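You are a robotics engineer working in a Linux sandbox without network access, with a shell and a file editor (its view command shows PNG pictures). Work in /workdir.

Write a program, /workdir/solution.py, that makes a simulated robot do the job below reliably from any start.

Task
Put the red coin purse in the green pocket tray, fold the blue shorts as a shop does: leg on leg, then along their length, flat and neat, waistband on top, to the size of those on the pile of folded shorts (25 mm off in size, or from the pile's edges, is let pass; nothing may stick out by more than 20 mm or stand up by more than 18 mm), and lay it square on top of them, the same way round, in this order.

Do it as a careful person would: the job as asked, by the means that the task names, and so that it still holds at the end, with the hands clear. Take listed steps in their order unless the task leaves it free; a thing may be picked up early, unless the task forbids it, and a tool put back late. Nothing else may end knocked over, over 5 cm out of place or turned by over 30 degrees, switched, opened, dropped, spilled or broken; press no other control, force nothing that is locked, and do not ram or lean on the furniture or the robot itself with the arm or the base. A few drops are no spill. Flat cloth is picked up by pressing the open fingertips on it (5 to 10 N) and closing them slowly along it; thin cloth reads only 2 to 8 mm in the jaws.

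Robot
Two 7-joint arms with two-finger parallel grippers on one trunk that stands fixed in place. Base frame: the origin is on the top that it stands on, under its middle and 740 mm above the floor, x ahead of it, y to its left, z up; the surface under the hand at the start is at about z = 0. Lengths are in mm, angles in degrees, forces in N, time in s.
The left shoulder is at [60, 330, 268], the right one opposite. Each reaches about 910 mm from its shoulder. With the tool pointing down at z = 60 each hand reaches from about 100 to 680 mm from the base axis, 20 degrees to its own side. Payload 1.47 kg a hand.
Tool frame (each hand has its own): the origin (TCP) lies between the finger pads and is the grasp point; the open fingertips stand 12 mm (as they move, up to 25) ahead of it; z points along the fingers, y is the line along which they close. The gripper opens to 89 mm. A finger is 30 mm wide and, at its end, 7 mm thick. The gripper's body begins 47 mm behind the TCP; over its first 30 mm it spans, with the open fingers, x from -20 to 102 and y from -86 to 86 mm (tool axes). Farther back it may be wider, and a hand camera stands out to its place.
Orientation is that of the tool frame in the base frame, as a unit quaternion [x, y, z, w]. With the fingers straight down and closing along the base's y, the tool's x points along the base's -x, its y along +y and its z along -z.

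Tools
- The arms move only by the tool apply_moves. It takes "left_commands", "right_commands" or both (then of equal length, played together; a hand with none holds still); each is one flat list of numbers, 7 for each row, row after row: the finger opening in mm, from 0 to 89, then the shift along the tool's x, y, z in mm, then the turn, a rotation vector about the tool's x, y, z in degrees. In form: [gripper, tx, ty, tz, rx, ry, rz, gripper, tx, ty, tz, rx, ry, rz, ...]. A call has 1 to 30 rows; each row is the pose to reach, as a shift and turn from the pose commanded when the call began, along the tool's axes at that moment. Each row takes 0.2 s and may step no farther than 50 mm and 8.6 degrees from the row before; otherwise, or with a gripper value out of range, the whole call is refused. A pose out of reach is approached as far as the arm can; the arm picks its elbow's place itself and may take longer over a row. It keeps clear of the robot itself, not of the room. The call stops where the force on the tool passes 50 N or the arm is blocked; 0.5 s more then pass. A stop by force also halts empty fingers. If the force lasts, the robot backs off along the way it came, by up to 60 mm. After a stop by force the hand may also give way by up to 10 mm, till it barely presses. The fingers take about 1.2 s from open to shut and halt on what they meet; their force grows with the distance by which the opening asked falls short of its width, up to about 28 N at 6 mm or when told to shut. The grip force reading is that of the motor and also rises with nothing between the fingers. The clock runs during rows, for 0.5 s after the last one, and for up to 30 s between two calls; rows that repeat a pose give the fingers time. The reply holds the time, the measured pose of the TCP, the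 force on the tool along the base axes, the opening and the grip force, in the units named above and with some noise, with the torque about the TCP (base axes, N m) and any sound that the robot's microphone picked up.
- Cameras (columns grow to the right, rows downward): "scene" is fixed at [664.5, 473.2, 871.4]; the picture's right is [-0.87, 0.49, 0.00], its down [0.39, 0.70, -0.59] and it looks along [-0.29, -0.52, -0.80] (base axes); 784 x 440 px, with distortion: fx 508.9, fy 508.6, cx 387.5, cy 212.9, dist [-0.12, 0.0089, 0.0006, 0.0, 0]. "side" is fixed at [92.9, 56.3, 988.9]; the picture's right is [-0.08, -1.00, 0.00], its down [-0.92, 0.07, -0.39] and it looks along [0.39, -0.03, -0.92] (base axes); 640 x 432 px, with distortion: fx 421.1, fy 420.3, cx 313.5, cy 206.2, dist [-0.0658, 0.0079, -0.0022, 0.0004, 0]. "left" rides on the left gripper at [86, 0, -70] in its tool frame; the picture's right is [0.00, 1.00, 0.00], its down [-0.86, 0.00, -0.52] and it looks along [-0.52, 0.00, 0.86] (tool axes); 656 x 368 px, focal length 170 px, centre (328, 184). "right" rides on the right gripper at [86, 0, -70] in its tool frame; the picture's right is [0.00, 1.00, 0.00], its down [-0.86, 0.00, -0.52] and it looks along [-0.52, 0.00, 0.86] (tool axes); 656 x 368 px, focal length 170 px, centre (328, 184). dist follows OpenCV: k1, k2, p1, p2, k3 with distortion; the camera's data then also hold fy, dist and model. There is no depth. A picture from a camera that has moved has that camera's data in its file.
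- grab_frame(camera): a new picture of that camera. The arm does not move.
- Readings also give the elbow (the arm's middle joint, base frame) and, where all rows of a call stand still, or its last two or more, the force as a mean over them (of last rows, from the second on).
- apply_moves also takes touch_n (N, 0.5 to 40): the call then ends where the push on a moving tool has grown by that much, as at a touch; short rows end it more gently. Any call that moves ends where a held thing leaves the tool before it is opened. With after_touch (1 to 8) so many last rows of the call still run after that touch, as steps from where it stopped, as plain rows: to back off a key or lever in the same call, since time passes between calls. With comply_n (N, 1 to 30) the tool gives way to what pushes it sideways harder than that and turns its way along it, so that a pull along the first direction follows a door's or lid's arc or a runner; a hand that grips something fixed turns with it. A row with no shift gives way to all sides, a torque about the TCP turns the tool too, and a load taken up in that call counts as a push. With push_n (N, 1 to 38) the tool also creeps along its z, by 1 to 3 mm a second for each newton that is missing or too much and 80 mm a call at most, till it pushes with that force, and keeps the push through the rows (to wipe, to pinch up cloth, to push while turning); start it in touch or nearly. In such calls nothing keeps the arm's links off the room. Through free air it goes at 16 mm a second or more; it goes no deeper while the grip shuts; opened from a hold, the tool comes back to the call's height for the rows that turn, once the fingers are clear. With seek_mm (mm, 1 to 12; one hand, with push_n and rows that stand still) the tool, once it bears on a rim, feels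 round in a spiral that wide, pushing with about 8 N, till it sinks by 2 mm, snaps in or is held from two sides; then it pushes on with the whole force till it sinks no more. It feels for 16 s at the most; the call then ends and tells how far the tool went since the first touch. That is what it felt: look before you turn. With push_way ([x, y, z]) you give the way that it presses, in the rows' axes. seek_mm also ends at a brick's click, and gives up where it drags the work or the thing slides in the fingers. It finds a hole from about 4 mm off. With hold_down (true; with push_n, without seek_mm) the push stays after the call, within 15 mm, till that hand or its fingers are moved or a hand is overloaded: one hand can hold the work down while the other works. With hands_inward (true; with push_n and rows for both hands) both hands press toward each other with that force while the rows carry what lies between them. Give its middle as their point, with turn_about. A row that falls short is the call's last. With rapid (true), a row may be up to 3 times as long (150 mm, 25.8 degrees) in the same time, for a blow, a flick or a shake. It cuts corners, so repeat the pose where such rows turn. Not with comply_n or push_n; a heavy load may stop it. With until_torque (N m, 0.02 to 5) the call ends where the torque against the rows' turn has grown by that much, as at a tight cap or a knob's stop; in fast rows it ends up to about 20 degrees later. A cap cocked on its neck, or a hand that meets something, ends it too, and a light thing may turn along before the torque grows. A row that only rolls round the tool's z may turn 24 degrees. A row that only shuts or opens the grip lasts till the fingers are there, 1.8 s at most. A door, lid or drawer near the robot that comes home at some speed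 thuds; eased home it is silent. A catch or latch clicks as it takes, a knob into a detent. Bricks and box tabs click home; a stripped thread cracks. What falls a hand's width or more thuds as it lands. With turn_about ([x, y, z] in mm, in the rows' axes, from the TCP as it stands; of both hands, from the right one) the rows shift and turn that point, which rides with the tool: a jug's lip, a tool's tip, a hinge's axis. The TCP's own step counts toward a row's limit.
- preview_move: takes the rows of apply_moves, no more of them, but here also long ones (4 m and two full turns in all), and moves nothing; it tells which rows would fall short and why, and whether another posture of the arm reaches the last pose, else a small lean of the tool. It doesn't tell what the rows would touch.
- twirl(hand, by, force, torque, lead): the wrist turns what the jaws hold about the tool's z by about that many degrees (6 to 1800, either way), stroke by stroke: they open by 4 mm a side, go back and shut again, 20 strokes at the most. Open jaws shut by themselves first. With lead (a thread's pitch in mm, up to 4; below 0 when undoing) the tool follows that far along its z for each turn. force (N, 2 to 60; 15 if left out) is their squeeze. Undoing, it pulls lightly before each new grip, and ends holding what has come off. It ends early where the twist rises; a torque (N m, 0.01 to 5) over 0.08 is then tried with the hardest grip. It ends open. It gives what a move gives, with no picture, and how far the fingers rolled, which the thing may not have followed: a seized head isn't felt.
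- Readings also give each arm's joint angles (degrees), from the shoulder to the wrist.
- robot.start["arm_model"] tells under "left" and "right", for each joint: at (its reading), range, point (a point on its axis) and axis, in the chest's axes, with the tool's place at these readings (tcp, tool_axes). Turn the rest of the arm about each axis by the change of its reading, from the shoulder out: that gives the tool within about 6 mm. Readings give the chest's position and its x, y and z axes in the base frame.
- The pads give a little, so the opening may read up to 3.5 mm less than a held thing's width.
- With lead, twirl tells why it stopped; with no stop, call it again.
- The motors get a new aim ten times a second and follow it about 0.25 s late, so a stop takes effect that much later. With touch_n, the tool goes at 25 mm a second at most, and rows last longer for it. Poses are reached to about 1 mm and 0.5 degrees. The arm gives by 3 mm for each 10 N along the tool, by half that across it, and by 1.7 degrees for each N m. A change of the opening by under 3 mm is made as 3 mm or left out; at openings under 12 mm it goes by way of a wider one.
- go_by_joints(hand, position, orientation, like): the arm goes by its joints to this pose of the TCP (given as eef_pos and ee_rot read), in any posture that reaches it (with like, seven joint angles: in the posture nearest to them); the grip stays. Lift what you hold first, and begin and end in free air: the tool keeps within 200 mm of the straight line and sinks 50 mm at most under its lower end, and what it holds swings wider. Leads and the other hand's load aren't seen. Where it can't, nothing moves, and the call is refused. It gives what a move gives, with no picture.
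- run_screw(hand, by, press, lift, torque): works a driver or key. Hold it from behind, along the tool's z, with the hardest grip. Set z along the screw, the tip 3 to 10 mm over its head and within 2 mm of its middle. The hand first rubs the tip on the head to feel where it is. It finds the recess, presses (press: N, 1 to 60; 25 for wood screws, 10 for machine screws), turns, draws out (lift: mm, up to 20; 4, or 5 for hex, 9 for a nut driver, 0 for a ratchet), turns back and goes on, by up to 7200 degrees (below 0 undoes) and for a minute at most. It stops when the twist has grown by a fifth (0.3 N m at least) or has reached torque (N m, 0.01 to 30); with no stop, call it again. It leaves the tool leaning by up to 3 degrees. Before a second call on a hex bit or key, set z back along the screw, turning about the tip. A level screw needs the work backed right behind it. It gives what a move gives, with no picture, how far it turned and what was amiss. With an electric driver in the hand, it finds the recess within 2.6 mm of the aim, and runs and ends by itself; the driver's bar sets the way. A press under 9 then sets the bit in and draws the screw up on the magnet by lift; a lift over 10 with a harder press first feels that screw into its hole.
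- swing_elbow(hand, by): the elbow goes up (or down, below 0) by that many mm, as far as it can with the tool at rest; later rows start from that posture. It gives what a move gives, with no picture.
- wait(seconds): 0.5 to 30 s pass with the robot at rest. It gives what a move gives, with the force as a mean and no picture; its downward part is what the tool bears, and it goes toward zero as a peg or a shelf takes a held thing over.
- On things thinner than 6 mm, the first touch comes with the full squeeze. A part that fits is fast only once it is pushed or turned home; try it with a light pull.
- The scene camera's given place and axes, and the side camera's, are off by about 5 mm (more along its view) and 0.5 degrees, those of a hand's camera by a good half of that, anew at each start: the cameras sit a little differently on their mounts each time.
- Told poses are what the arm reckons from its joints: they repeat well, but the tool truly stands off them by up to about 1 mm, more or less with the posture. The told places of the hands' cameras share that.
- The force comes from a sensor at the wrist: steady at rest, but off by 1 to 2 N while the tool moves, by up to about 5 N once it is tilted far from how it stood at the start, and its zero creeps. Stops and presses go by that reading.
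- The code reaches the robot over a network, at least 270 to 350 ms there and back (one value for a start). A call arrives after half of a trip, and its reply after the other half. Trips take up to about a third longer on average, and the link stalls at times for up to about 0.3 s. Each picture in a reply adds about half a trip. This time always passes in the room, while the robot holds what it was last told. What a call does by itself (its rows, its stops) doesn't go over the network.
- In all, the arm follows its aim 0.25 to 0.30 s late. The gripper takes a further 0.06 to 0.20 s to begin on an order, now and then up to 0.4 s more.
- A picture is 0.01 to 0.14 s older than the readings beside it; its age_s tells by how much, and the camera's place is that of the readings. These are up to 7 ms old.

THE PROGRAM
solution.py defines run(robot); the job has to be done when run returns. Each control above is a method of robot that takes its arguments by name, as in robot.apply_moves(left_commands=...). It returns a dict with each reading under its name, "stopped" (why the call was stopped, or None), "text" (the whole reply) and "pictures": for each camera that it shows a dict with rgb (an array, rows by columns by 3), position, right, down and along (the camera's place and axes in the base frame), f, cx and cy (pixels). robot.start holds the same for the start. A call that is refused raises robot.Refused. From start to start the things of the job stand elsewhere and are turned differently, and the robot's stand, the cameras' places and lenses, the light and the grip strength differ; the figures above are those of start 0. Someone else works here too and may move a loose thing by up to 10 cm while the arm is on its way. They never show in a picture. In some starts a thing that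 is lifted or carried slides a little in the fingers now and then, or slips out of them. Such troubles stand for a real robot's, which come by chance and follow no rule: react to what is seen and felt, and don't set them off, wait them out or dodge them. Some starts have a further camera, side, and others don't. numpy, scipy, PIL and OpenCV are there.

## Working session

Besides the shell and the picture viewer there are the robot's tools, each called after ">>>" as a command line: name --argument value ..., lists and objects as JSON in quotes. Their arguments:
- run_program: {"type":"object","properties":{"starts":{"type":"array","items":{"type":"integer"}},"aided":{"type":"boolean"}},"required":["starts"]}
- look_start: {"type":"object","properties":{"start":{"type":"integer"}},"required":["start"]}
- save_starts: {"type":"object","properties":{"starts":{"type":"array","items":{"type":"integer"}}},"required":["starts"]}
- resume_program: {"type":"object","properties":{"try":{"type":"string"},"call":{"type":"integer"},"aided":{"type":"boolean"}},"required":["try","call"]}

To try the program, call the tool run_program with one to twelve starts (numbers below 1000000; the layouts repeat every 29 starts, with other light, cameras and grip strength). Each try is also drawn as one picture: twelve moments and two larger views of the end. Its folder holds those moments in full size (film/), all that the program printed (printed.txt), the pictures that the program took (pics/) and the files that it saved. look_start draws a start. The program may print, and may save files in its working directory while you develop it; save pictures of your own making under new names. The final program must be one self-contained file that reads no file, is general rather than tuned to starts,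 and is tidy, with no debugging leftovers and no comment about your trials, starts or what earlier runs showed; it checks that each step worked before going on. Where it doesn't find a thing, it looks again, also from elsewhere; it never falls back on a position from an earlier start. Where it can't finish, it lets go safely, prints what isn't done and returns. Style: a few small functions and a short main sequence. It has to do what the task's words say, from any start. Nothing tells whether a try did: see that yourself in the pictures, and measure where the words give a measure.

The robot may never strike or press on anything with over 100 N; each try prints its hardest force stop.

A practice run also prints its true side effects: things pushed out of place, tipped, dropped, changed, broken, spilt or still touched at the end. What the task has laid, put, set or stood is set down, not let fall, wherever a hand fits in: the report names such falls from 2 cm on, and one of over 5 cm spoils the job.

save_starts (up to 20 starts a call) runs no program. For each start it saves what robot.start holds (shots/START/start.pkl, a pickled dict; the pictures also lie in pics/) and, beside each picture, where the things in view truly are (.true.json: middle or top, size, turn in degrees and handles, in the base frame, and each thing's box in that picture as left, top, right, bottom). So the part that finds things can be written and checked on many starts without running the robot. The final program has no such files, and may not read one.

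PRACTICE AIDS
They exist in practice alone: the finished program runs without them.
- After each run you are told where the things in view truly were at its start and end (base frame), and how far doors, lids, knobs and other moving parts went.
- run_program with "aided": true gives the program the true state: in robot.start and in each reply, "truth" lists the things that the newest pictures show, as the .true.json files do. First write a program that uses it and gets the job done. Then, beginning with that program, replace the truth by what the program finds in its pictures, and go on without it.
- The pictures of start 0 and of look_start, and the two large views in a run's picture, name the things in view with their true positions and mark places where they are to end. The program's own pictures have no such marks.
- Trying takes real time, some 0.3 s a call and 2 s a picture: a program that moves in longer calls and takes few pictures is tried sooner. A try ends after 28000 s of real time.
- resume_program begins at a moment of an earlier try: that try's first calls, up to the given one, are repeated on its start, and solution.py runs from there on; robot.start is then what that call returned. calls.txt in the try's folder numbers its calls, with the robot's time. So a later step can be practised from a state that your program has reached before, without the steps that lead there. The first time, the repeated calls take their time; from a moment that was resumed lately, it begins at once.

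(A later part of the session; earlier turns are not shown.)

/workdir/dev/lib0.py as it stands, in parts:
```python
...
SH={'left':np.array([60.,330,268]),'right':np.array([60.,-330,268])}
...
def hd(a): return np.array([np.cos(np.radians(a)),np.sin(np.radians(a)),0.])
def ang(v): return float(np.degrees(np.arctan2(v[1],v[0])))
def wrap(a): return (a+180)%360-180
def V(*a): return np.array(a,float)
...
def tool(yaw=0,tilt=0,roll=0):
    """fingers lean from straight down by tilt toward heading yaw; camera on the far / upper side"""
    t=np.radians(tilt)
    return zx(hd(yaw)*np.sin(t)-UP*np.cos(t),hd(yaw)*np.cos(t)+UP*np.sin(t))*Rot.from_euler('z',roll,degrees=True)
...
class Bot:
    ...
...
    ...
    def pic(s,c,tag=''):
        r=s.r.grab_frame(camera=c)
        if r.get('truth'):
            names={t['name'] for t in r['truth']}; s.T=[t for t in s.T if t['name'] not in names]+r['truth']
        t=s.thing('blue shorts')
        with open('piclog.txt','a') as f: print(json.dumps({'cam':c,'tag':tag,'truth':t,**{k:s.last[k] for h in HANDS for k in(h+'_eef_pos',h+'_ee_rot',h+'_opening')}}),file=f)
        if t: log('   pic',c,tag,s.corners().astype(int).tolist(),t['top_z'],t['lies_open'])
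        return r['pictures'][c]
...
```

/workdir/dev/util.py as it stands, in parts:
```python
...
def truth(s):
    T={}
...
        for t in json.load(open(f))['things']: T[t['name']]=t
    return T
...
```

View /workdir/dev/a.png

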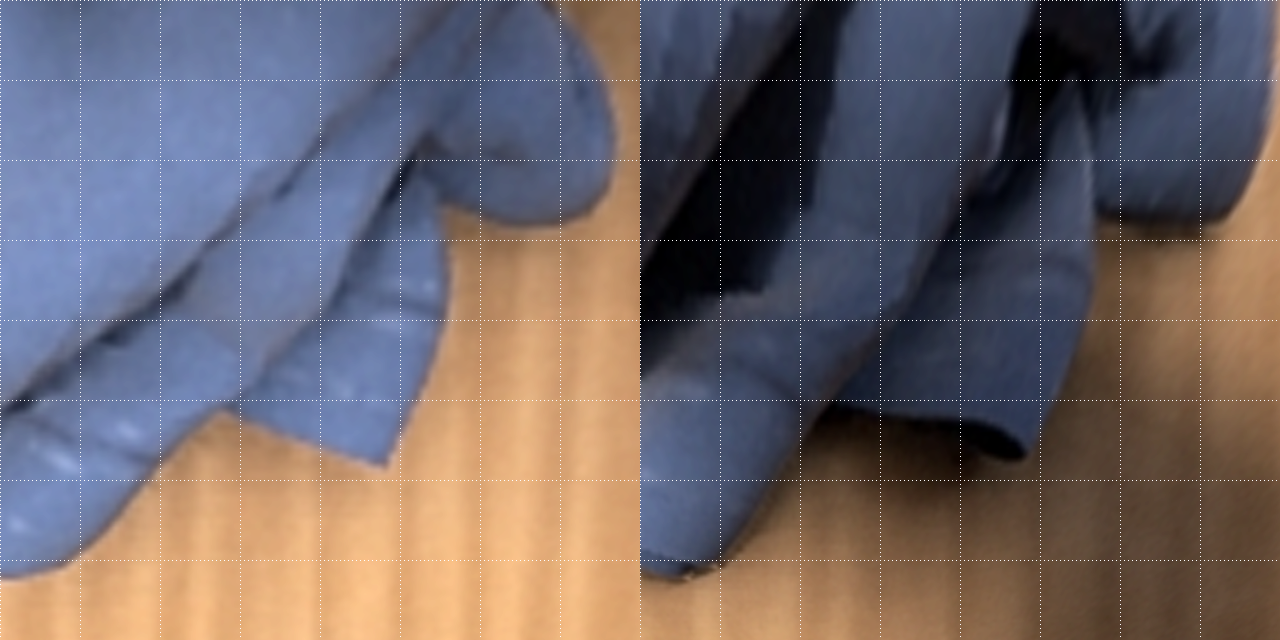

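```bash
cd /workdir; ls; ls dev runs; cat dev/lib0.py; cat dev/e7.py
```

```text
dev
pics
runs
shots
solution.py
start0
dev:
a.png
b.png
e1.py
e2.py
e3.py
e4.py
e5.py
e6.py
e7.py
kin.py
lib0.py
m1.py
m2.py
m3.py
m4.py
m5.py
m6.py
util.py
v.py
w.py

runs:
003_start0
004_start14
004_start3
004_start4
004_start5
005_start14
005_start3
005_start4
005_start5
005_start6
005_start7
006_start4
007_start4
008_start4
009_start1
009_start10
009_start12
009_start14
009_start16
009_start17
009_start23
009_start3
009_start4
009_start5
009_start6
009_start7
import numpy as np, cv2, time, json
from scipy.spatial.transform import Rotation as Rot
HANDS=('left','right'); OTHER={'left':'right','right':'left'}; SIDE={'left':1,'right':-1}
SH={'left':np.array([60.,330,268]),'right':np.array([60.,-330,268])}
def log(*a):
    with open('log.txt','a') as f: print(*a,file=f)
def unit(v):
    v=np.asarray(v,float); return v/np.linalg.norm(v)
def hd(a): return np.array([np.cos(np.radians(a)),np.sin(np.radians(a)),0.])
def ang(v): return float(np.degrees(np.arctan2(v[1],v[0])))
def wrap(a): return (a+180)%360-180
def V(*a): return np.array(a,float)
UP=np.array([0,0,1.])
def zx(z,x):
    z=unit(z); y=unit(np.cross(z,x)); return Rot.from_matrix(np.column_stack([np.cross(y,z),y,z]))
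def tool(yaw=0,tilt=0,roll=0):
    """fingers lean from straight down by tilt toward heading yaw; camera on the far / upper side"""
    t=np.radians(tilt)
    return zx(hd(yaw)*np.sin(t)-UP*np.cos(t),hd(yaw)*np.cos(t)+UP*np.sin(t))*Rot.from_euler('z',roll,degrees=True)
def RZ(a): return Rot.from_euler('z',a,degrees=True)
CAM=np.array([86.,0,-70]); CAMR=Rot.from_rotvec([0,-np.arcsin(0.517),0])
def eye(pos,target,up=UP):
    R=zx(np.asarray(target,float)-pos,up)*CAMR.inv()
    return np.asarray(pos,float)-R.apply(CAM),R
def rodr(a,t):
    K=np.array([[0,-a[2],a[1]],[a[2],0,-a[0]],[-a[1],a[0],0]]); return np.eye(3)+np.sin(t)*K+(1-np.cos(t))*K@K
class Arm:
    def __init__(s,h):
        g=-SIDE[h]; s.h=h
        s.rng=np.array([[-175.0,175],[-116,118],[-175,175],[-3,181],[-175,175],[-95,178],[-175,175]])
        s.pt=SH[h]+np.array([[0,0,0],[0,0,0],[0,0,293],[52.5,0,293],[-25,0,635.5],[-25,0,635.5],[-101,0,732.5]])
        s.ax=np.array([[0,0,g],[0,1,0]]*3+[[0,0,g]],float); s.tcp=SH[h]+[-101,0,882.3]; s.R=np.diag([-1.,-1,1])
    def fk(s,q):
        R=np.eye(3); t=np.zeros(3); P=[];A=[]
        for p,a,d in zip(s.pt,s.ax,np.radians(q)):
            P.append(R@p+t); A.append(R@a); Q=rodr(a,d); t=t+R@(p-Q@p); R=R@Q
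        return R@s.tcp+t,R@s.R,np.array(P),np.array(A)
    def ik(s,p,R,q=None,n=60):
        if q is None: q=[-SIDE[s.h]*ang(p-SH[s.h]),-10,0,100,0,50,0]
        q=np.array(q,float); M=R.as_matrix(); w=np.array([1,1,.5,1,1,1,2.])
        for i in range(n):
            x,Q,P,A=s.fk(q); e=np.r_[(p-x)/300,Rot.from_matrix(M@Q.T).as_rotvec()]; err=np.linalg.norm(e)
            if err<2e-3: break
            J=np.vstack([np.cross(A,x-P).T/300,A.T])*w
            d=w*(J.T@np.linalg.solve(J@J.T+1e-3*np.eye(6),e*min(1,.4/err)))
            q=np.clip(q+np.degrees(d)*min(1,.5/np.abs(d).max()),*s.rng.T)
        return q,err
class Bot:
    def __init__(s,robot):
        s.r=robot; s.last=robot.start; s.arm={h:Arm(h) for h in HANDS}; s.T=robot.start.get('truth',[]); s.np=0
        s.grip={h:(0 if s.last[h+'_opening']<25 and s.last[h+'_gripper_force']>3 else min(89,s.last[h+'_opening'])) for h in HANDS}; s.t0=time.time()
    def pose(s,h): return np.array(s.last[h+'_eef_pos'],float),Rot.from_quat(s.last[h+'_ee_rot'])
    def note(s,tag='',hs=HANDS):
        L=s.last; I=lambda v:' '.join('%.0f'%x for x in v)
        log(f"[{time.time()-s.t0:.0f}s t={L['time']}] {tag} {(L['stopped'] or '')[:90]}",*[f"{h[0].upper()}({I(L[h+'_eef_pos'])}) o={L[h+'_opening']} F={L[h+'_ft_force']} q({I(L[h+'_joint angles'])})" for h in hs])
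    def thing(s,n):
        for t in s.T:
            if t['name']==n: return t
    def corners(s):
        t=s.thing('blue shorts'); return np.array(t['own_corners']+[t['neck']])
    def go(s,left=None,right=None,step=45,turn=8,tag='',calm=0,**kw):
        ways={h:(w if isinstance(w,list) else [w]) for h,w in zip(HANDS,(left,right)) if w is not None}
        n=max(len(w) for w in ways.values())
        cur={h:(*s.pose(h),s.grip[h]) for h in ways}; path={h:[] for h in ways}
        for i in range(n):
            nxt={}
            for h,w in ways.items():
                e=tuple(w[min(i,len(w)-1)])+(None,None)
                nxt[h]=(cur[h][0] if e[0] is None else np.array(e[0],float),cur[h][1] if e[1] is None else e[1],cur[h][2] if e[2] is None else e[2])
            k=max(1,*[int(np.ceil(max(np.linalg.norm(nxt[h][0]-cur[h][0])/step,np.degrees((cur[h][1].inv()*nxt[h][1]).magnitude())/turn)-1e-6)) for h in ways])
            for h in ways:
                rv=(cur[h][1].inv()*nxt[h][1]).as_rotvec()
                for j in range(1,k+1):
                    f=j/k; path[h].append((cur[h][0]+f*(nxt[h][0]-cur[h][0]),cur[h][1]*Rot.from_rotvec(rv*f),cur[h][2]+f*(nxt[h][2]-cur[h][2])))
            cur=nxt
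        if calm:
            for h in ways:
                full=[(*s.pose(h),s.grip[h])]*(calm-1)+path[h]+path[h][-1:]*(calm-1)
                path[h]=[(np.mean([e[0] for e in full[i:i+calm]],0),Rot.concatenate([e[1] for e in full[i:i+calm]]).mean(),full[i+calm-1][2]) for i in range(len(full)-calm+1)]
        N=len(next(iter(path.values())))
        for a in range(0,N,30):
            args={}
            for h in ways:
                p0,R0=s.pose(h); rows=[]
                for p,R,g in path[h][a:a+30]:
                    rows+=[float(np.clip(g,0,89)),*R0.inv().apply(p-p0),*(R0.inv()*R).as_rotvec(degrees=True)]
                args[h+'_commands']=[round(float(v),3) for v in rows]; s.grip[h]=rows[-7]
            s.last=s.r.apply_moves(**args,**kw)
            s.note(tag,list(ways))
            off=max(np.linalg.norm(s.pose(h)[0]-path[h][min(a+30,N)-1][0]) for h in ways)
            if s.last['stopped'] or off>8:
                if not s.last['stopped'] and 'push_n' not in kw: log('   off',round(off,1),[l for l in s.last['text'].split('\n') if not l.startswith(('left_','right_','chest','time')) and 'allow a turn' not in l])
                break
        return s.last
    def do(s,h,w,**kw): return s.go(**{h:w},**kw)
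    def joints(s,h,p,R,like=None):
        if like is None:
            like,err=s.arm[h].ik(np.array(p,float),R)
            if err>.01: log('   ik err',err)
        s.last=s.r.go_by_joints(hand=h,position=[float(v) for v in p],orientation=[float(v) for v in R.as_quat()],like=[float(v) for v in like]); s.note('joints',[h])
    def wait(s,t): s.last=s.r.wait(seconds=t)
    def pic(s,c,tag=''):
        r=s.r.grab_frame(camera=c)
        if r.get('truth'):
            names={t['name'] for t in r['truth']}; s.T=[t for t in s.T if t['name'] not in names]+r['truth']
        t=s.thing('blue shorts')
        with open('piclog.txt','a') as f: print(json.dumps({'cam':c,'tag':tag,'truth':t,**{k:s.last[k] for h in HANDS for k in(h+'_eef_pos',h+'_ee_rot',h+'_opening')}}),file=f)
        if t: log('   pic',c,tag,s.corners().astype(int).tolist(),t['top_z'],t['lies_open'])
        return r['pictures'][c]
KEYS={0: [676, -215], 1: [295, -381], 2: [325, -497], 3: [416, -709], 4: [415, -639], 5: [639, -218], 6: [297, -616], 7: [347, -622], 8: [322, -496], 9: [264, -629], 10: [365, -608], 11: [321, -632], 12: [375, -540], 13: [437, -523], 14: [681, -211], 15: [295, -666], 16: [772, 303], 17: [262, -485], 18: [671, -210], 19: [270, -654], 20: [304, -615], 21: [380, -654], 22: [312, -611], 23: [691, -207], 24: [296, -627], 25: [425, -581], 26: [291, -549], 27: [97, -579], 28: [401, -558]}
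def layout(b):
    c=b.thing('blue shorts')['centre']
    return min(KEYS,key=lambda k:np.hypot(KEYS[k][0]-c[0],KEYS[k][1]-c[1]))
def pinch(b,h,P,R,opening=50,above=120):
    x=R.apply([1,0,0]); T=P-R.apply([-15*np.sign(x[2])*(abs(x[2])>.05),0,24])
    b.do(h,[(T+UP*above,R,opening),(T+UP*14,R)])
    b.do(h,(T-UP*25,R),touch_n=4,step=5)
    b.do(h,[(None,None,g) for g in (opening,opening/2,0)],push_n=7)
VAR=[(-20,35,12,6,32),(-20,50,20,6,32),(-20,20,6,6,32),(-20,35,12,3,44),(0,45,15,7,36),(25,50,11,11,44)]
STARTS=[5,3,4,14,6,7,16,1,10,17,12,23]
def run(robot):
    b=Bot(robot); s=layout(b); hh,tilt,d,c,op=VAR[STARTS.index(s)%6]
    h='left' if s in(16,1,17) else 'right'; o=OTHER[h]; m=SIDE[o]
    oc=b.corners(); a=ang(oc[0]-oc[2])+35
    tip=oc[3]*[1,1,0]+RZ(a).apply([-8,-10,0])
    H=V(450,-100*m,0)
    P=tip+hd(a-20)*d+hd(a+70)*c; R=tool(a+hh,tilt)
    view=lambda k:eye(H-hd(k*m)*330+UP*600,H+UP*470)
    b.joints(o,V(330,330*m,450),tool(-30*m,40))
    b.joints(h,*eye(tip+hd(a+25)*20+UP*260,tip+hd(a+25)*30,hd(a+hh))); b.pic(h,'heap')
    b.joints(h,P+UP*150,R); b.pic(h,'near')
    pinch(b,h,P,R,op,100)
    b.do(h,[(P+UP*380,R)])
    b.go(**{h:(H+UP*780,tool(45*m,75)),o:view(-95)},calm=6)
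    b.pic(o,'hang')
    for k in(-55,-15):
        b.do(o,view(k)); b.pic(o,'hang')
```

```bash
cd /workdir/dev; cat util.py v.py w.py; python3 w.py 009 12 160x400 5,3,4,14,16,10,12,23 hang
```

```text
import pickle,json,numpy as np,cv2,glob,os
def project(cam,P):
    d=np.asarray(P,float)-np.asarray(cam['position'])
    z=d@np.asarray(cam['along']); zz=np.where(z>1,z,1)
    x=d@np.asarray(cam['right'])/zz; y=d@np.asarray(cam['down'])/zz
    ok=z>1
    if cam.get('dist') is not None:
        k1,k2,p1,p2,k3=cam['dist']; r=x*x+y*y; g=1+r*(k1+r*(k2+r*k3)); ok&=r<1.6
        x,y=x*g+2*p1*x*y+p2*(r+2*x*x),y*g+p1*(r+2*y*y)+2*p2*x*y
    u=cam['cx']+cam['f']*x; v=cam['cy']+cam.get('fy',cam['f'])*y
    return np.stack([np.where(ok,u,-1e4),np.where(ok,v,-1e4)],-1)
def top(cam,z=0,x=(-400,1000),y=(-900,900),s=2.0,yaw=0,o=(0,0)):
    X,Y=np.meshgrid(np.arange(x[1],x[0],-s),np.arange(y[1],y[0],-s),indexing='ij')
    c,sn=np.cos(np.radians(yaw)),np.sin(np.radians(yaw))
    uv=project(cam,np.stack([o[0]+c*X-sn*Y,o[1]+sn*X+c*Y,X*0+z],-1)).astype(np.float32)
    return cv2.remap(np.ascontiguousarray(cam['rgb'][:,:,::-1]),uv[...,0],uv[...,1],cv2.INTER_CUBIC)
def start(s): return pickle.load(open(f'/workdir/shots/{s}/start.pkl','rb'))
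def truth(s):
    T={}
    for f in glob.glob(f'/workdir/shots/{s}/pics/*.true.json'):
        for t in json.load(open(f))['things']: T[t['name']]=t
    return T
def loadpic(p):
    p=p.rsplit('.',1)[0] if p.endswith(('.png','.json','.jpg')) else p
    c=json.load(open(p+'.json'))
    for k in('position','right','down','along','dist'):
        if k in c: c[k]=np.array(c[k])
    c['rgb']=cv2.imread(p+'.png' if os.path.exists(p+'.png') else p+'.jpg')[:,:,::-1].copy(); return c
def sheet(ims,n,path,labels=None):
    h=max(i.shape[0] for i in ims); w=max(i.shape[1] for i in ims)
    out=np.zeros((h*((len(ims)+n-1)//n),w*n,3),np.uint8)
    for k,i in enumerate(ims):
        if i.ndim==2: i=np.dstack([i]*3)
        out[k//n*h:k//n*h+i.shape[0],k%n*w:k%n*w+i.shape[1]]=i
        if labels is not None: cv2.putText(out,str(labels[k]),(k%n*w+4,k//n*h+18),0,0.6,(0,255,255),2)
    cv2.imwrite(path,out)
def ray(c,uv):
    x=(uv[0]-c['cx'])/c['f']; y=(uv[1]-c['cy'])/c.get('fy',c['f'])
    if c.get('dist') is not None:
        x,y=cv2.undistortPoints(np.array([[[x,y]]],float),np.eye(3),np.array(c['dist']))[0,0]
    d=c['along']+x*c['right']+y*c['down']; return d/np.linalg.norm(d)
def tri(obs):
    A=0;B=0
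    for c,uv in obs:
        d=ray(c,uv); M=np.eye(3)-np.outer(d,d); A=A+M; B=B+M@c['position']
    return np.linalg.solve(A,B)
#!/usr/bin/env python3
# v.py run ncols scale name1 name2 ...   (contact sheet of pics)
import sys
from util import *
run=glob.glob(f'/workdir/runs/{sys.argv[1]}*')[0]; n=int(sys.argv[2]); sc=float(sys.argv[3]); names=sys.argv[4:]
fs=sorted(f for f in glob.glob(run+'/pics/*.png') if not os.path.basename(f).startswith('000')) if not names else [f for k in names for f in (sorted(glob.glob(f'{run}/pics/{k}*.png')) or sorted(glob.glob(f'{run}/{k}*.png')))]
ims=[]
for f in fs:
    i=cv2.imread(f)
    if f.endswith(('_left.png','_right.png')): i=i[::-1,::-1]
    k=sc*656/i.shape[1] if '/pics/' in f else sc
    ims.append(cv2.resize(i,None,fx=k,fy=k,interpolation=cv2.INTER_AREA if k<1 else cv2.INTER_CUBIC))
sheet(ims,n,'/workdir/dev/a.png',[os.path.basename(f)[:-4] for f in fs])
#!/usr/bin/env python3
# w.py run ncols size starts(comma or all) picidx(slice or comma or tag)  -> crops round the cloth with the true corners
import sys
from util import *
def pics(run):
    fs=sorted(f for f in glob.glob(run+'/pics/*.png') if not os.path.basename(f).startswith('000'))
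    L=[json.loads(l) for l in open(run+'/piclog.txt')]
    return list(zip(fs[len(fs)-len(L):],L))
def crop(f,l,size,mark=True):
    c=loadpic(f); im=c['rgb'][:,:,::-1]; t=l['truth']; Hh,Ww=size
    if t:
        P=np.array(t['own_corners']+[t['neck']]); uv=project(c,np.array(list(P)+t['corners']+[t['centre']])); cen=np.array(t['centre'])
    else: uv=np.array([[0,0],[im.shape[1],im.shape[0]]]); cen=c['position']+c['along']*300
    d=project(c,cen+[3,0,10])-project(c,cen); a=np.degrees(np.arctan2(d[1],d[0]))+90
    a=round(a/90)*90
    q=np.clip(uv,0,[im.shape[1],im.shape[0]]); mid=(q.min(0)+q.max(0))/2; ext=np.ptp(q,axis=0)*1.1+40
    if a%180: ext=ext[::-1]
    M=cv2.getRotationMatrix2D(tuple(map(float,mid)),a,min(Ww/ext[0],Hh/ext[1])); M[:,2]+=np.array([Ww,Hh])/2-mid
    o=cv2.warpAffine(np.ascontiguousarray(im),M,(Ww,Hh),flags=cv2.INTER_CUBIC)
    o=(255*(o/255.)**.75).astype(np.uint8)
    if t and mark:
        for n,p in zip(['H0','H1','W2','W3','C'],uv@M[:,:2].T+M[:,2]):
            if abs(p).max()<5000: p=tuple(int(v) for v in p); cv2.circle(o,p,2,(0,0,255),-1); cv2.putText(o,n,(p[0]+4,p[1]),0,.4,(0,255,0),1)
    return o
if __name__=='__main__':
    n=int(sys.argv[2]); size=tuple(map(int,sys.argv[3].split('x')))[::-1]; ims=[];lab=[]
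    runs=sorted(glob.glob(f'/workdir/runs/{sys.argv[1]}_*')) if sys.argv[4]=='all' else [glob.glob(f'/workdir/runs/{sys.argv[1]}_start{s}')[0] for s in sys.argv[4].split(',')]
    for run in runs:
        P=pics(run); k=sys.argv[5]
        idx=range(len(P))[slice(*[int(v) if v else None for v in k.split(':')])] if ':' in k else [i for v in k.split(',') for i in([int(v)%len(P)] if v.lstrip('-').isdigit() else [j for j in range(len(P)) if P[j][1]['tag']==v])]
        for i in idx: ims.append(crop(*P[i],size)); lab.append(run.split('start')[1]+':'+str(i)+' '+P[i][1]['tag'])
    sheet(ims,n,'/workdir/dev/a.png',lab)
```

View /workdir/dev/a.png

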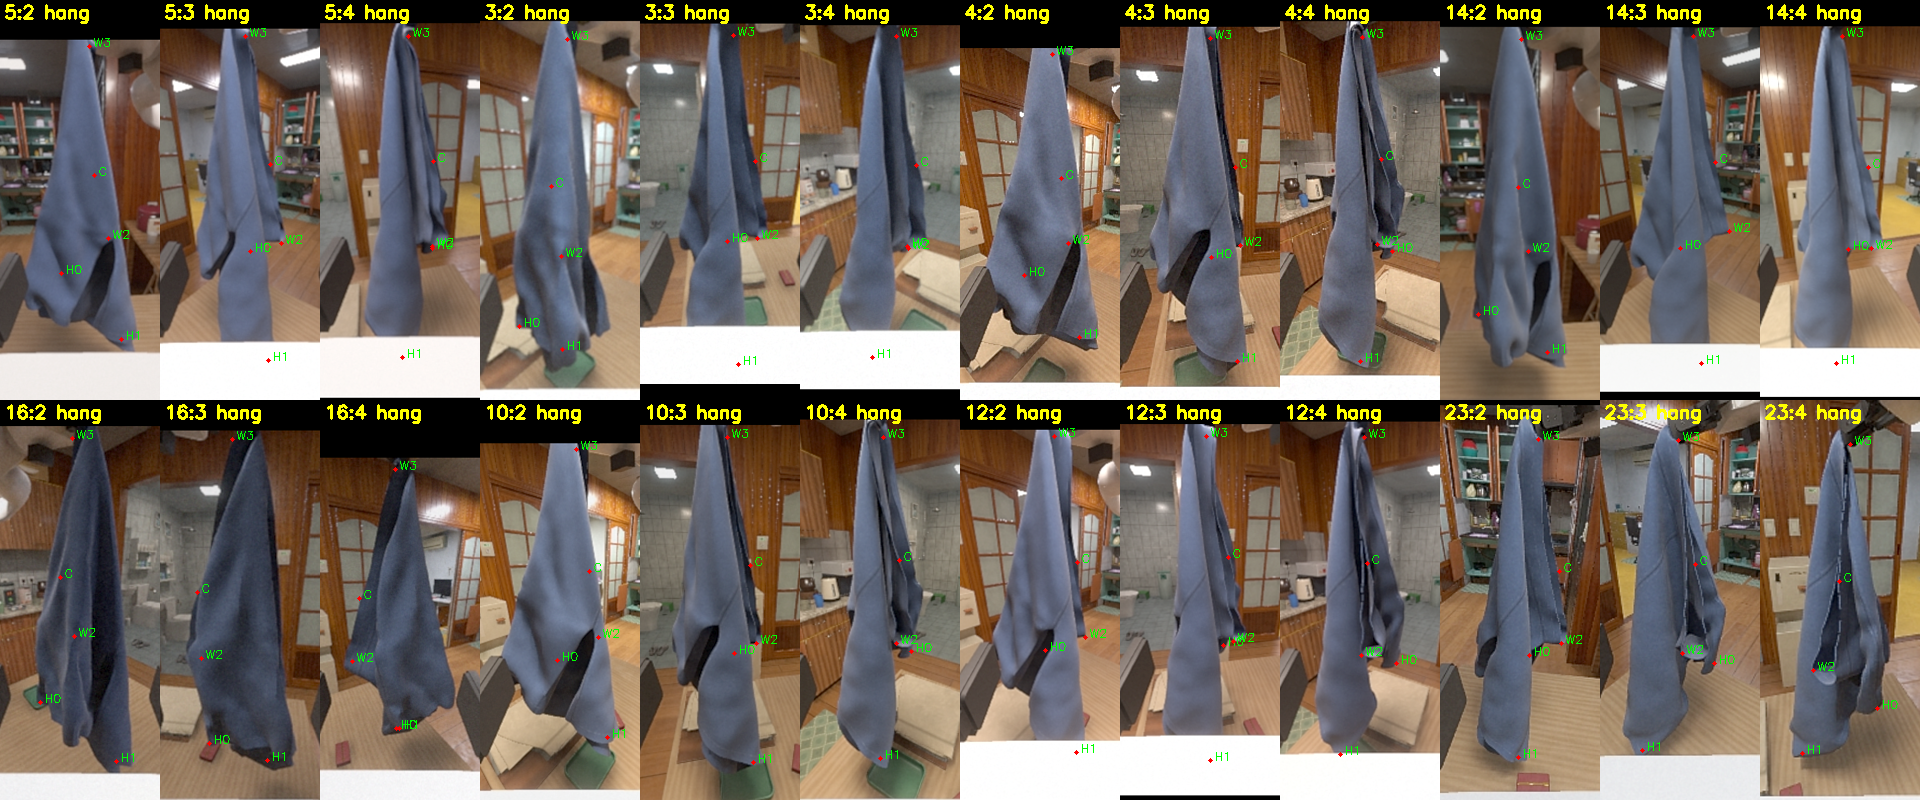

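View /workdir/start0/pics/000_scene.png

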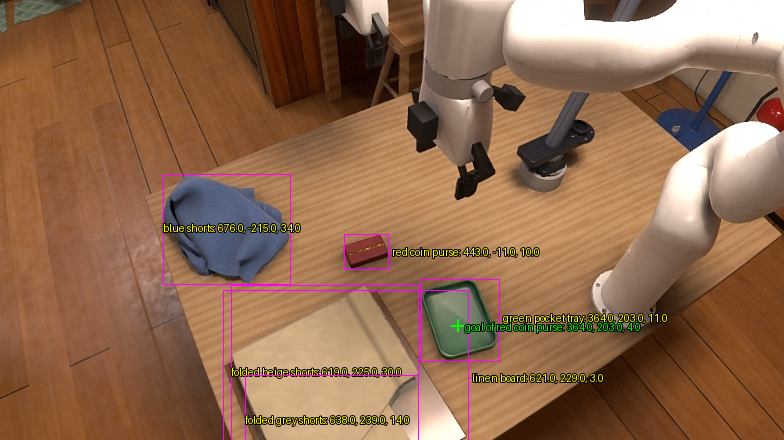

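View /workdir/start0/pics/000_side.png

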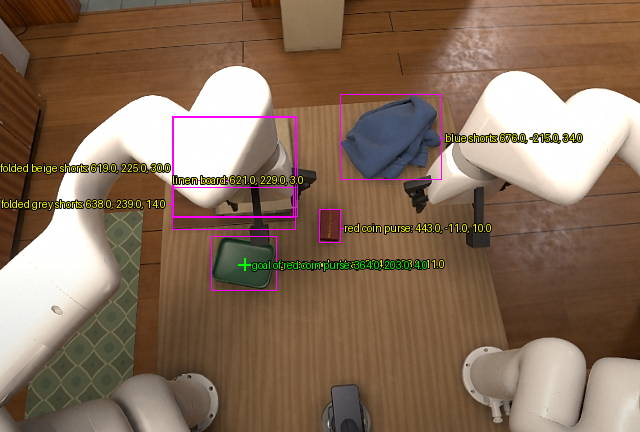

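```bash
cd /workdir/dev; cat > m7.py <<'E'
from util import *
from lib0 import *
for s in range(29):
    T=truth(s)
    p=T.get('folded beige shorts'); t=T.get('green pocket tray'); b=T.get('linen board'); u=T.get('red coin purse')
    if s==0: print(p,t,b)
    print(s,[ (k[:8],v.get('centre'),v.get('turn',v.get('yaw'))) for k,v in T.items() if k in('folded beige shorts','green pocket tray')])
E
python3 m7.py; cat e4.py; tail -5 ../runs/006_start4/log.txt
```

```text
{'name': 'folded beige shorts', 'centre': [619.0, 225.0, 30.0], 'size': [317.0, 278.0, 16.0], 'yaw': 91.0, 'tilt': 0, 'foot_top_z': [22.0, 38.0], 'box': [307, 167, 418, 242]} {'name': 'green pocket tray', 'centre': [364.0, 203.0, 11.0], 'size': [110.0, 140.0, 22.0], 'yaw': 165.0, 'tilt': 0, 'foot_top_z': [0.0, 22.0], 'box': [331, 85, 401, 147]} {'name': 'linen board', 'centre': [621.0, 229.0, 3.0], 'size': [310.0, 310.0, 6.0], 'yaw': 90.0, 'tilt': 0, 'foot_top_z': [0.0, 6.0], 'box': [312, 158, 428, 193]}
0 [('green po', [364.0, 203.0, 11.0], 165.0), ('folded b', [619.0, 225.0, 30.0], 91.0)]
1 [('folded b', [517.0, -83.0, 30.0], 44.0), ('green po', [370.0, 121.0, 11.0], 149.0)]
2 [('green po', [438.0, 50.0, 11.0], 126.0), ('folded b', [599.0, -144.0, 30.0], 50.0)]
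3 [('green po', [454.0, -200.0, 11.0], 131.0), ('folded b', [655.0, -358.0, 30.0], 43.0)]
4 [('green po', [521.0, -79.0, 11.0], 148.0), ('folded b', [664.0, -282.0, 30.0], 49.0)]
5 [('green po', [370.0, 157.0, 11.0], -170.0), ('folded b', [619.0, 233.0, 30.0], 90.0)]
6 [('folded b', [582.0, -308.0, 30.0], 47.0), ('green po', [374.0, -154.0, 11.0], 164.0)]
7 [('green po', [422.0, -88.0, 11.0], 152.0), ('folded b', [586.0, -278.0, 30.0], 45.0)]
8 [('green po', [415.0, -25.0, 11.0], 104.0), ('folded b', [635.0, -178.0, 30.0], 45.0)]
9 [('green po', [370.0, -146.0, 11.0], 143.0)]
10 [('green po', [441.0, -101.0, 11.0], 135.0), ('folded b', [632.0, -239.0, 30.0], 47.0)]
11 [('green po', [377.0, -142.0, 11.0], 121.0), ('folded b', [580.0, -292.0, 30.0], 49.0)]
12 [('green po', [463.0, -66.0, 11.0], 125.0), ('folded b', [666.0, -202.0, 30.0], 48.0)]
13 [('green po', [471.0, -53.0, 11.0], 143.0), ('folded b', [655.0, -219.0, 30.0], 46.0)]
14 [('green po', [382.0, 175.0, 11.0], 180.0), ('folded b', [617.0, 209.0, 30.0], 91.0)]
15 [('green po', [392.0, -136.0, 11.0], 137.0), ('folded b', [562.0, -313.0, 30.0], 45.0)]
16 [('folded b', [422.0, 592.0, 30.0], 139.0), ('green po', [238.0, 429.0, 11.0], -135.0)]
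17 [('folded b', [519.0, -139.0, 30.0], 48.0), ('green po', [370.0, 65.0, 11.0], 125.0)]
18 [('green po', [373.0, 196.0, 11.0], -162.0), ('folded b', [625.0, 218.0, 30.0], 92.0)]
19 [('green po', [383.0, -159.0, 11.0], 123.0), ('folded b', [571.0, -310.0, 30.0], 46.0)]
20 [('green po', [377.0, -142.0, 11.0], 143.0), ('folded b', [596.0, -276.0, 30.0], 43.0)]
21 [('green po', [498.0, -175.0, 11.0], 130.0), ('folded b', [653.0, -359.0, 30.0], 49.0)]
22 [('green po', [429.0, -101.0, 11.0], 155.0)]
23 [('green po', [383.0, 177.0, 11.0], 174.0), ('folded b', [617.0, 227.0, 30.0], 92.0)]
24 [('green po', [411.0, -134.0, 11.0], 137.0), ('folded b', [600.0, -291.0, 30.0], 48.0)]
25 [('green po', [471.0, -113.0, 11.0], 142.0)]
26 [('green po', [437.0, -25.0, 11.0], 126.0), ('folded b', [582.0, -220.0, 30.0], 46.0)]
27 [('green po', [468.0, -261.0, 11.0], 103.0), ('folded b', [502.0, -516.0, 30.0], -1.0)]
28 [('green po', [475.0, -46.0, 11.0], 158.0), ('folded b', [636.0, -254.0, 30.0], 47.0)]
def run(robot):
    b=Bot(robot)
    X=V(383,-5,447); a=-55
    b.joints('left',X-hd(a)*60+UP*22,tool(a,90))
    b.pic('left')
    b.go(left=[(X+hd(a)*15+UP*22,None,89)])
    b.pic('left')
    b.go(left=[(None,None,0)])
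    b.pic('left')
    b.go(left=(V(400,140,560),tool(-90,25)),right=(V(400,-140,560),tool(90,45)),step=30)
    b.pic('scene'); b.pic('side')
    b.go(left=(V(400,200,560),None),right=(V(400,-200,560),None),step=5,touch_n=4)
    b.pic('scene'); b.pic('side'); b.pic('left'); b.pic('right')
[75s t=46.8]  stopped in row 8 (right hand): the force on the tool changed by as much as was asked; the  L(400 168 560) o=3.1 F=[-0.2, -3.1, -1.7] q(77 -23 -45 81 5 102 -56) R(401 -168 560) o=3.1 F=[0.1, 1.0, -2.0] q(-8 -19 2 94 48 104 -83)
   pic scene  [[429, -128, 92], [427, 195, 84], [400, 184, 568], [401, -164, 536], [393, 31, 559]] 573.0 0.12
   pic side  [[440, -134, 92], [435, 207, 85], [400, 184, 568], [401, -164, 536], [393, 31, 558]] 573.0 0.12
   pic left  [[431, -131, 92], [434, 199, 85], [400, 184, 568], [401, -164, 536], [393, 31, 558]] 573.0 0.12
   pic right  [[429, -132, 91], [430, 194, 84], [400, 184, 568], [401, -164, 536], [393, 31, 558]] 573.0 0.12
```

```bash
cd /workdir/dev; cat > m7.py <<'E'
from util import *
from lib0 import *
o=[]
for s in range(29):
    T=truth(s)
    p=T.get('folded beige shorts') or T.get('linen board') or T.get('folded grey shorts')
    if not p: continue
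    c=V(*p['centre'])*[1,1,0]; u=hd(p['yaw']-90); v=hd(p['yaw'])
    W=c+u*135+v*(-157+175); C=c+u*135+v*(-157+15)
    d=lambda P,h:int(np.linalg.norm((P-SH[h])[:2]))
    o.append((s,d(W,'left'),int(wrap(ang(W-SH['left'])-p['yaw']+90)),d(C,'right'),int(wrap(ang(C-SH['right'])-p['yaw']+90))))
print(sorted(o,key=lambda e:e[1]))
E
python3 m7.py; python3 v.py 006_start4 4 0.7
```

```text
[(16, 576, -8, 1085, 10), (23, 695, -8, 813, 29), (0, 698, -7, 810, 29), (5, 698, -6, 811, 31), (14, 698, -9, 801, 28), (18, 704, -9, 815, 28), (1, 751, 4, 451, 52), (17, 790, -1, 464, 41), (2, 852, 0, 551, 39), (26, 892, 0, 527, 34), (8, 903, 4, 571, 40), (7, 937, -2, 540, 29), (10, 941, 0, 583, 32), (11, 941, -6, 551, 24), (12, 941, 1, 615, 35), (20, 943, 0, 542, 31), (13, 945, 2, 599, 35), (15, 948, -4, 528, 25), (19, 951, -5, 538, 24), (28, 954, 0, 590, 31), (24, 955, -4, 567, 25), (6, 956, -5, 552, 24), (4, 993, -2, 630, 27), (21, 1040, -6, 642, 20), (3, 1044, 0, 624, 26), (27, 1082, 26, 435, 44)]
```

View /workdir/dev/a.png

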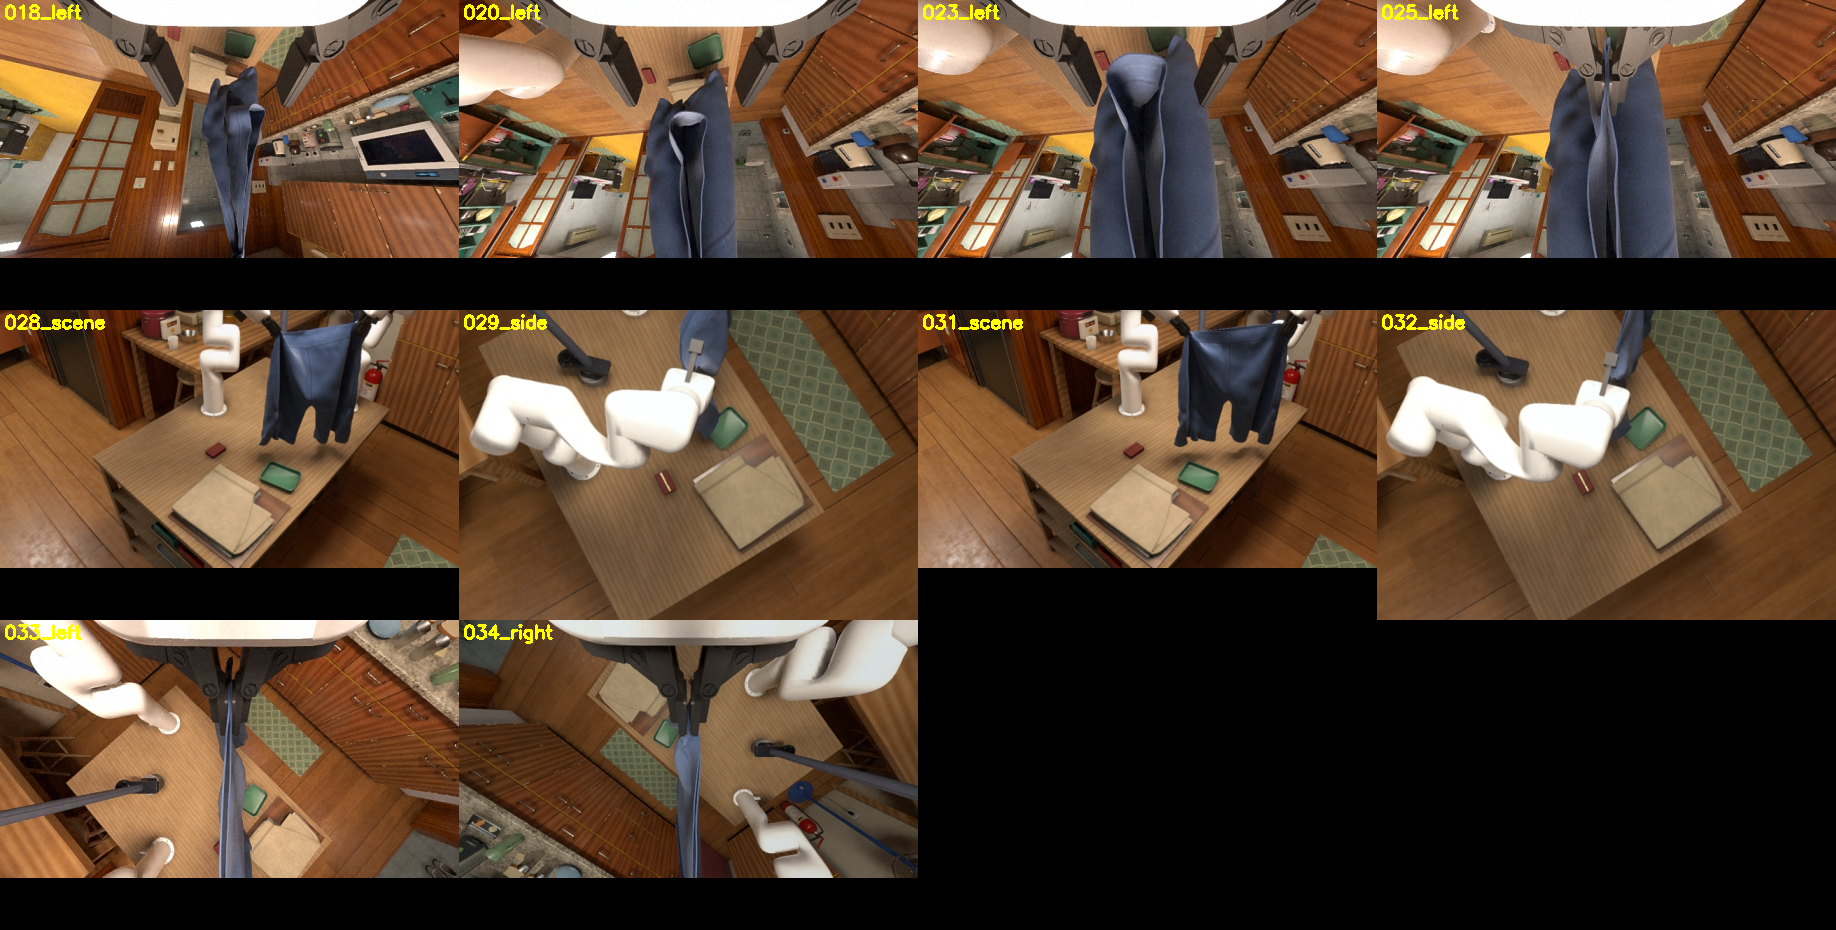

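```bash
cd /workdir/dev; cat > e8.py <<'E'
def run(robot):
    b=Bot(robot)
    def see(): b.pic('scene'); b.pic('side')
    b.go(left=(V(270,20,600),tool(-25,40)),right=(V(270,-80,600),tool(25,40)),calm=5)
    see()
    b.go(left=[(V(270,0,330),tool(-20,10)),(V(250,240,60),tool(-30,0))],right=[(V(270,-120,330),tool(15,10)),(V(250,110,110),tool(10,10))],calm=3)
    see()
    b.go(left=[(V(250,240,38),None),(None,None,40),(V(250,260,120),None),(V(250,420,200),tool(-60,30))])
    b.pic('left')
    b.go(right=[(V(250,240,70),tool(5,0)),(V(250,240,42),None)])
    b.pic('left')
    b.go(right=[(None,None,40),(V(250,250,120),None),(V(200,200,200),None)])
    b.pic('left'); b.pic('right'); see()
E
cat lib0.py e8.py > ../solution.py
```

```text
(no output)
```

>>> resume_program --try "runs/006_start4" --call 23 --aided true

```text
start 4: the program ran to its end; ended at 70 s after 15 calls; force stops 0; side effects: none; picture: runs/010_start4/film.png
truly, at the start (base frame, mm): red coin purse middle [362.0, -324.0, 10.0], turned 133.0 degrees; din dish top [521.0, -79.0, 4.0], turned 148.0 degrees; blue shorts middle [415.0, -639.0, 34.0], its own corners (two of the hem, then the upper outer ends) [[443.0, -676.0, 1.0], [520.0, -571.0, 1.0], [440.0, -505.0, 5.0], [324.0, -600.0, 2.0]], the middle of its top edge [448.0, -568.0, 1.0], 18% lying open; green pocket tray middle [521.0, -79.0, 11.0], turned 148.0 degrees; folded beige shorts middle [664.0, -282.0, 30.0], turned 49.0 degrees; folded grey shorts middle [685.0, -285.0, 14.0], turned 47.0 degrees; linen board middle [669.0, -280.0, 3.0], turned 48.0 degrees
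truly, at the end (base frame, mm): red coin purse middle [362.0, -324.0, 10.0], turned 133.0 degrees; din dish top [521.0, -79.0, 4.0], turned 148.0 degrees; blue shorts middle [279.0, 82.0, 22.0], its own corners (two of the hem, then the upper outer ends) [[325.0, -124.0, 1.0], [232.0, 27.0, 1.0], [239.0, 297.0, 3.0], [238.0, 238.0, 29.0]], the middle of its top edge [203.0, 179.0, 34.0], 27% lying open
```

```bash
cd /workdir/dev; cat ../runs/010_start4/log.txt; python3 w.py 010 4 480x400 4 :
```

```text
[12s t=50.3]   L(270 20 600) o=3.1 F=[-0.2, -0.3, -1.4] q(46 -32 14 98 -15 79 34) R(270 -80 600) o=2.7 F=[0.7, -1.5, -1.7] q(-26 -59 23 101 40 94 -14)
   pic scene  [[306, -117, 132], [264, 18, 123], [253, 29, 603], [273, -79, 576], [230, 7, 520]] 616.0 0.11
   pic side  [[308, -117, 131], [267, 23, 123], [253, 29, 603], [273, -79, 575], [230, 8, 520]] 616.0 0.11
[42s t=57.0]   L(248 242 61) o=3.1 F=[0.2, -1.2, -0.1] q(34 -38 -14 180 -14 39 4) R(251 110 110) o=2.7 F=[0.3, -0.6, -0.7] q(27 12 43 129 -26 40 78)
   pic scene  [[289, -136, 1], [232, 28, 1], [238, 248, 76], [244, 108, 87], [199, 150, 45]] 102.0 0.25
   pic side  [[289, -136, 1], [232, 28, 1], [238, 248, 76], [244, 108, 87], [199, 150, 45]] 103.0 0.25
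[64s t=61.9]   L(251 419 201) o=40.1 F=[-0.1, -0.7, 0.4] q(13 -87 -56 162 -30 84 -63)
   pic left  [[289, -137, 1], [232, 27, 1], [247, 279, 17], [243, 109, 87], [200, 150, 44]] 102.0 0.25
[76s t=64.6]   R(250 240 42) o=3.1 F=[0.1, -0.6, 1.2] q(44 44 35 94 -30 52 85)
   pic left  [[325, -124, 1], [232, 28, 1], [240, 298, 4], [238, 240, 21], [202, 181, 31]] 76.0 0.26
[88s t=67.9]   R(200 199 199) o=40.1 F=[0.0, 0.3, 0.0] q(37 21 44 101 -16 64 81)
   pic left  [[325, -124, 1], [232, 27, 1], [239, 297, 3], [238, 238, 29], [203, 179, 34]] 72.0 0.27
   pic right  [[325, -124, 1], [232, 27, 1], [239, 297, 3], [238, 238, 29], [203, 179, 34]] 72.0 0.27
   pic scene  [[325, -124, 1], [232, 27, 1], [239, 297, 3], [238, 238, 29], [203, 179, 34]] 72.0 0.27
   pic side  [[325, -124, 1], [232, 27, 1], [239, 297, 3], [238, 238, 29], [203, 179, 34]] 72.0 0.27
```

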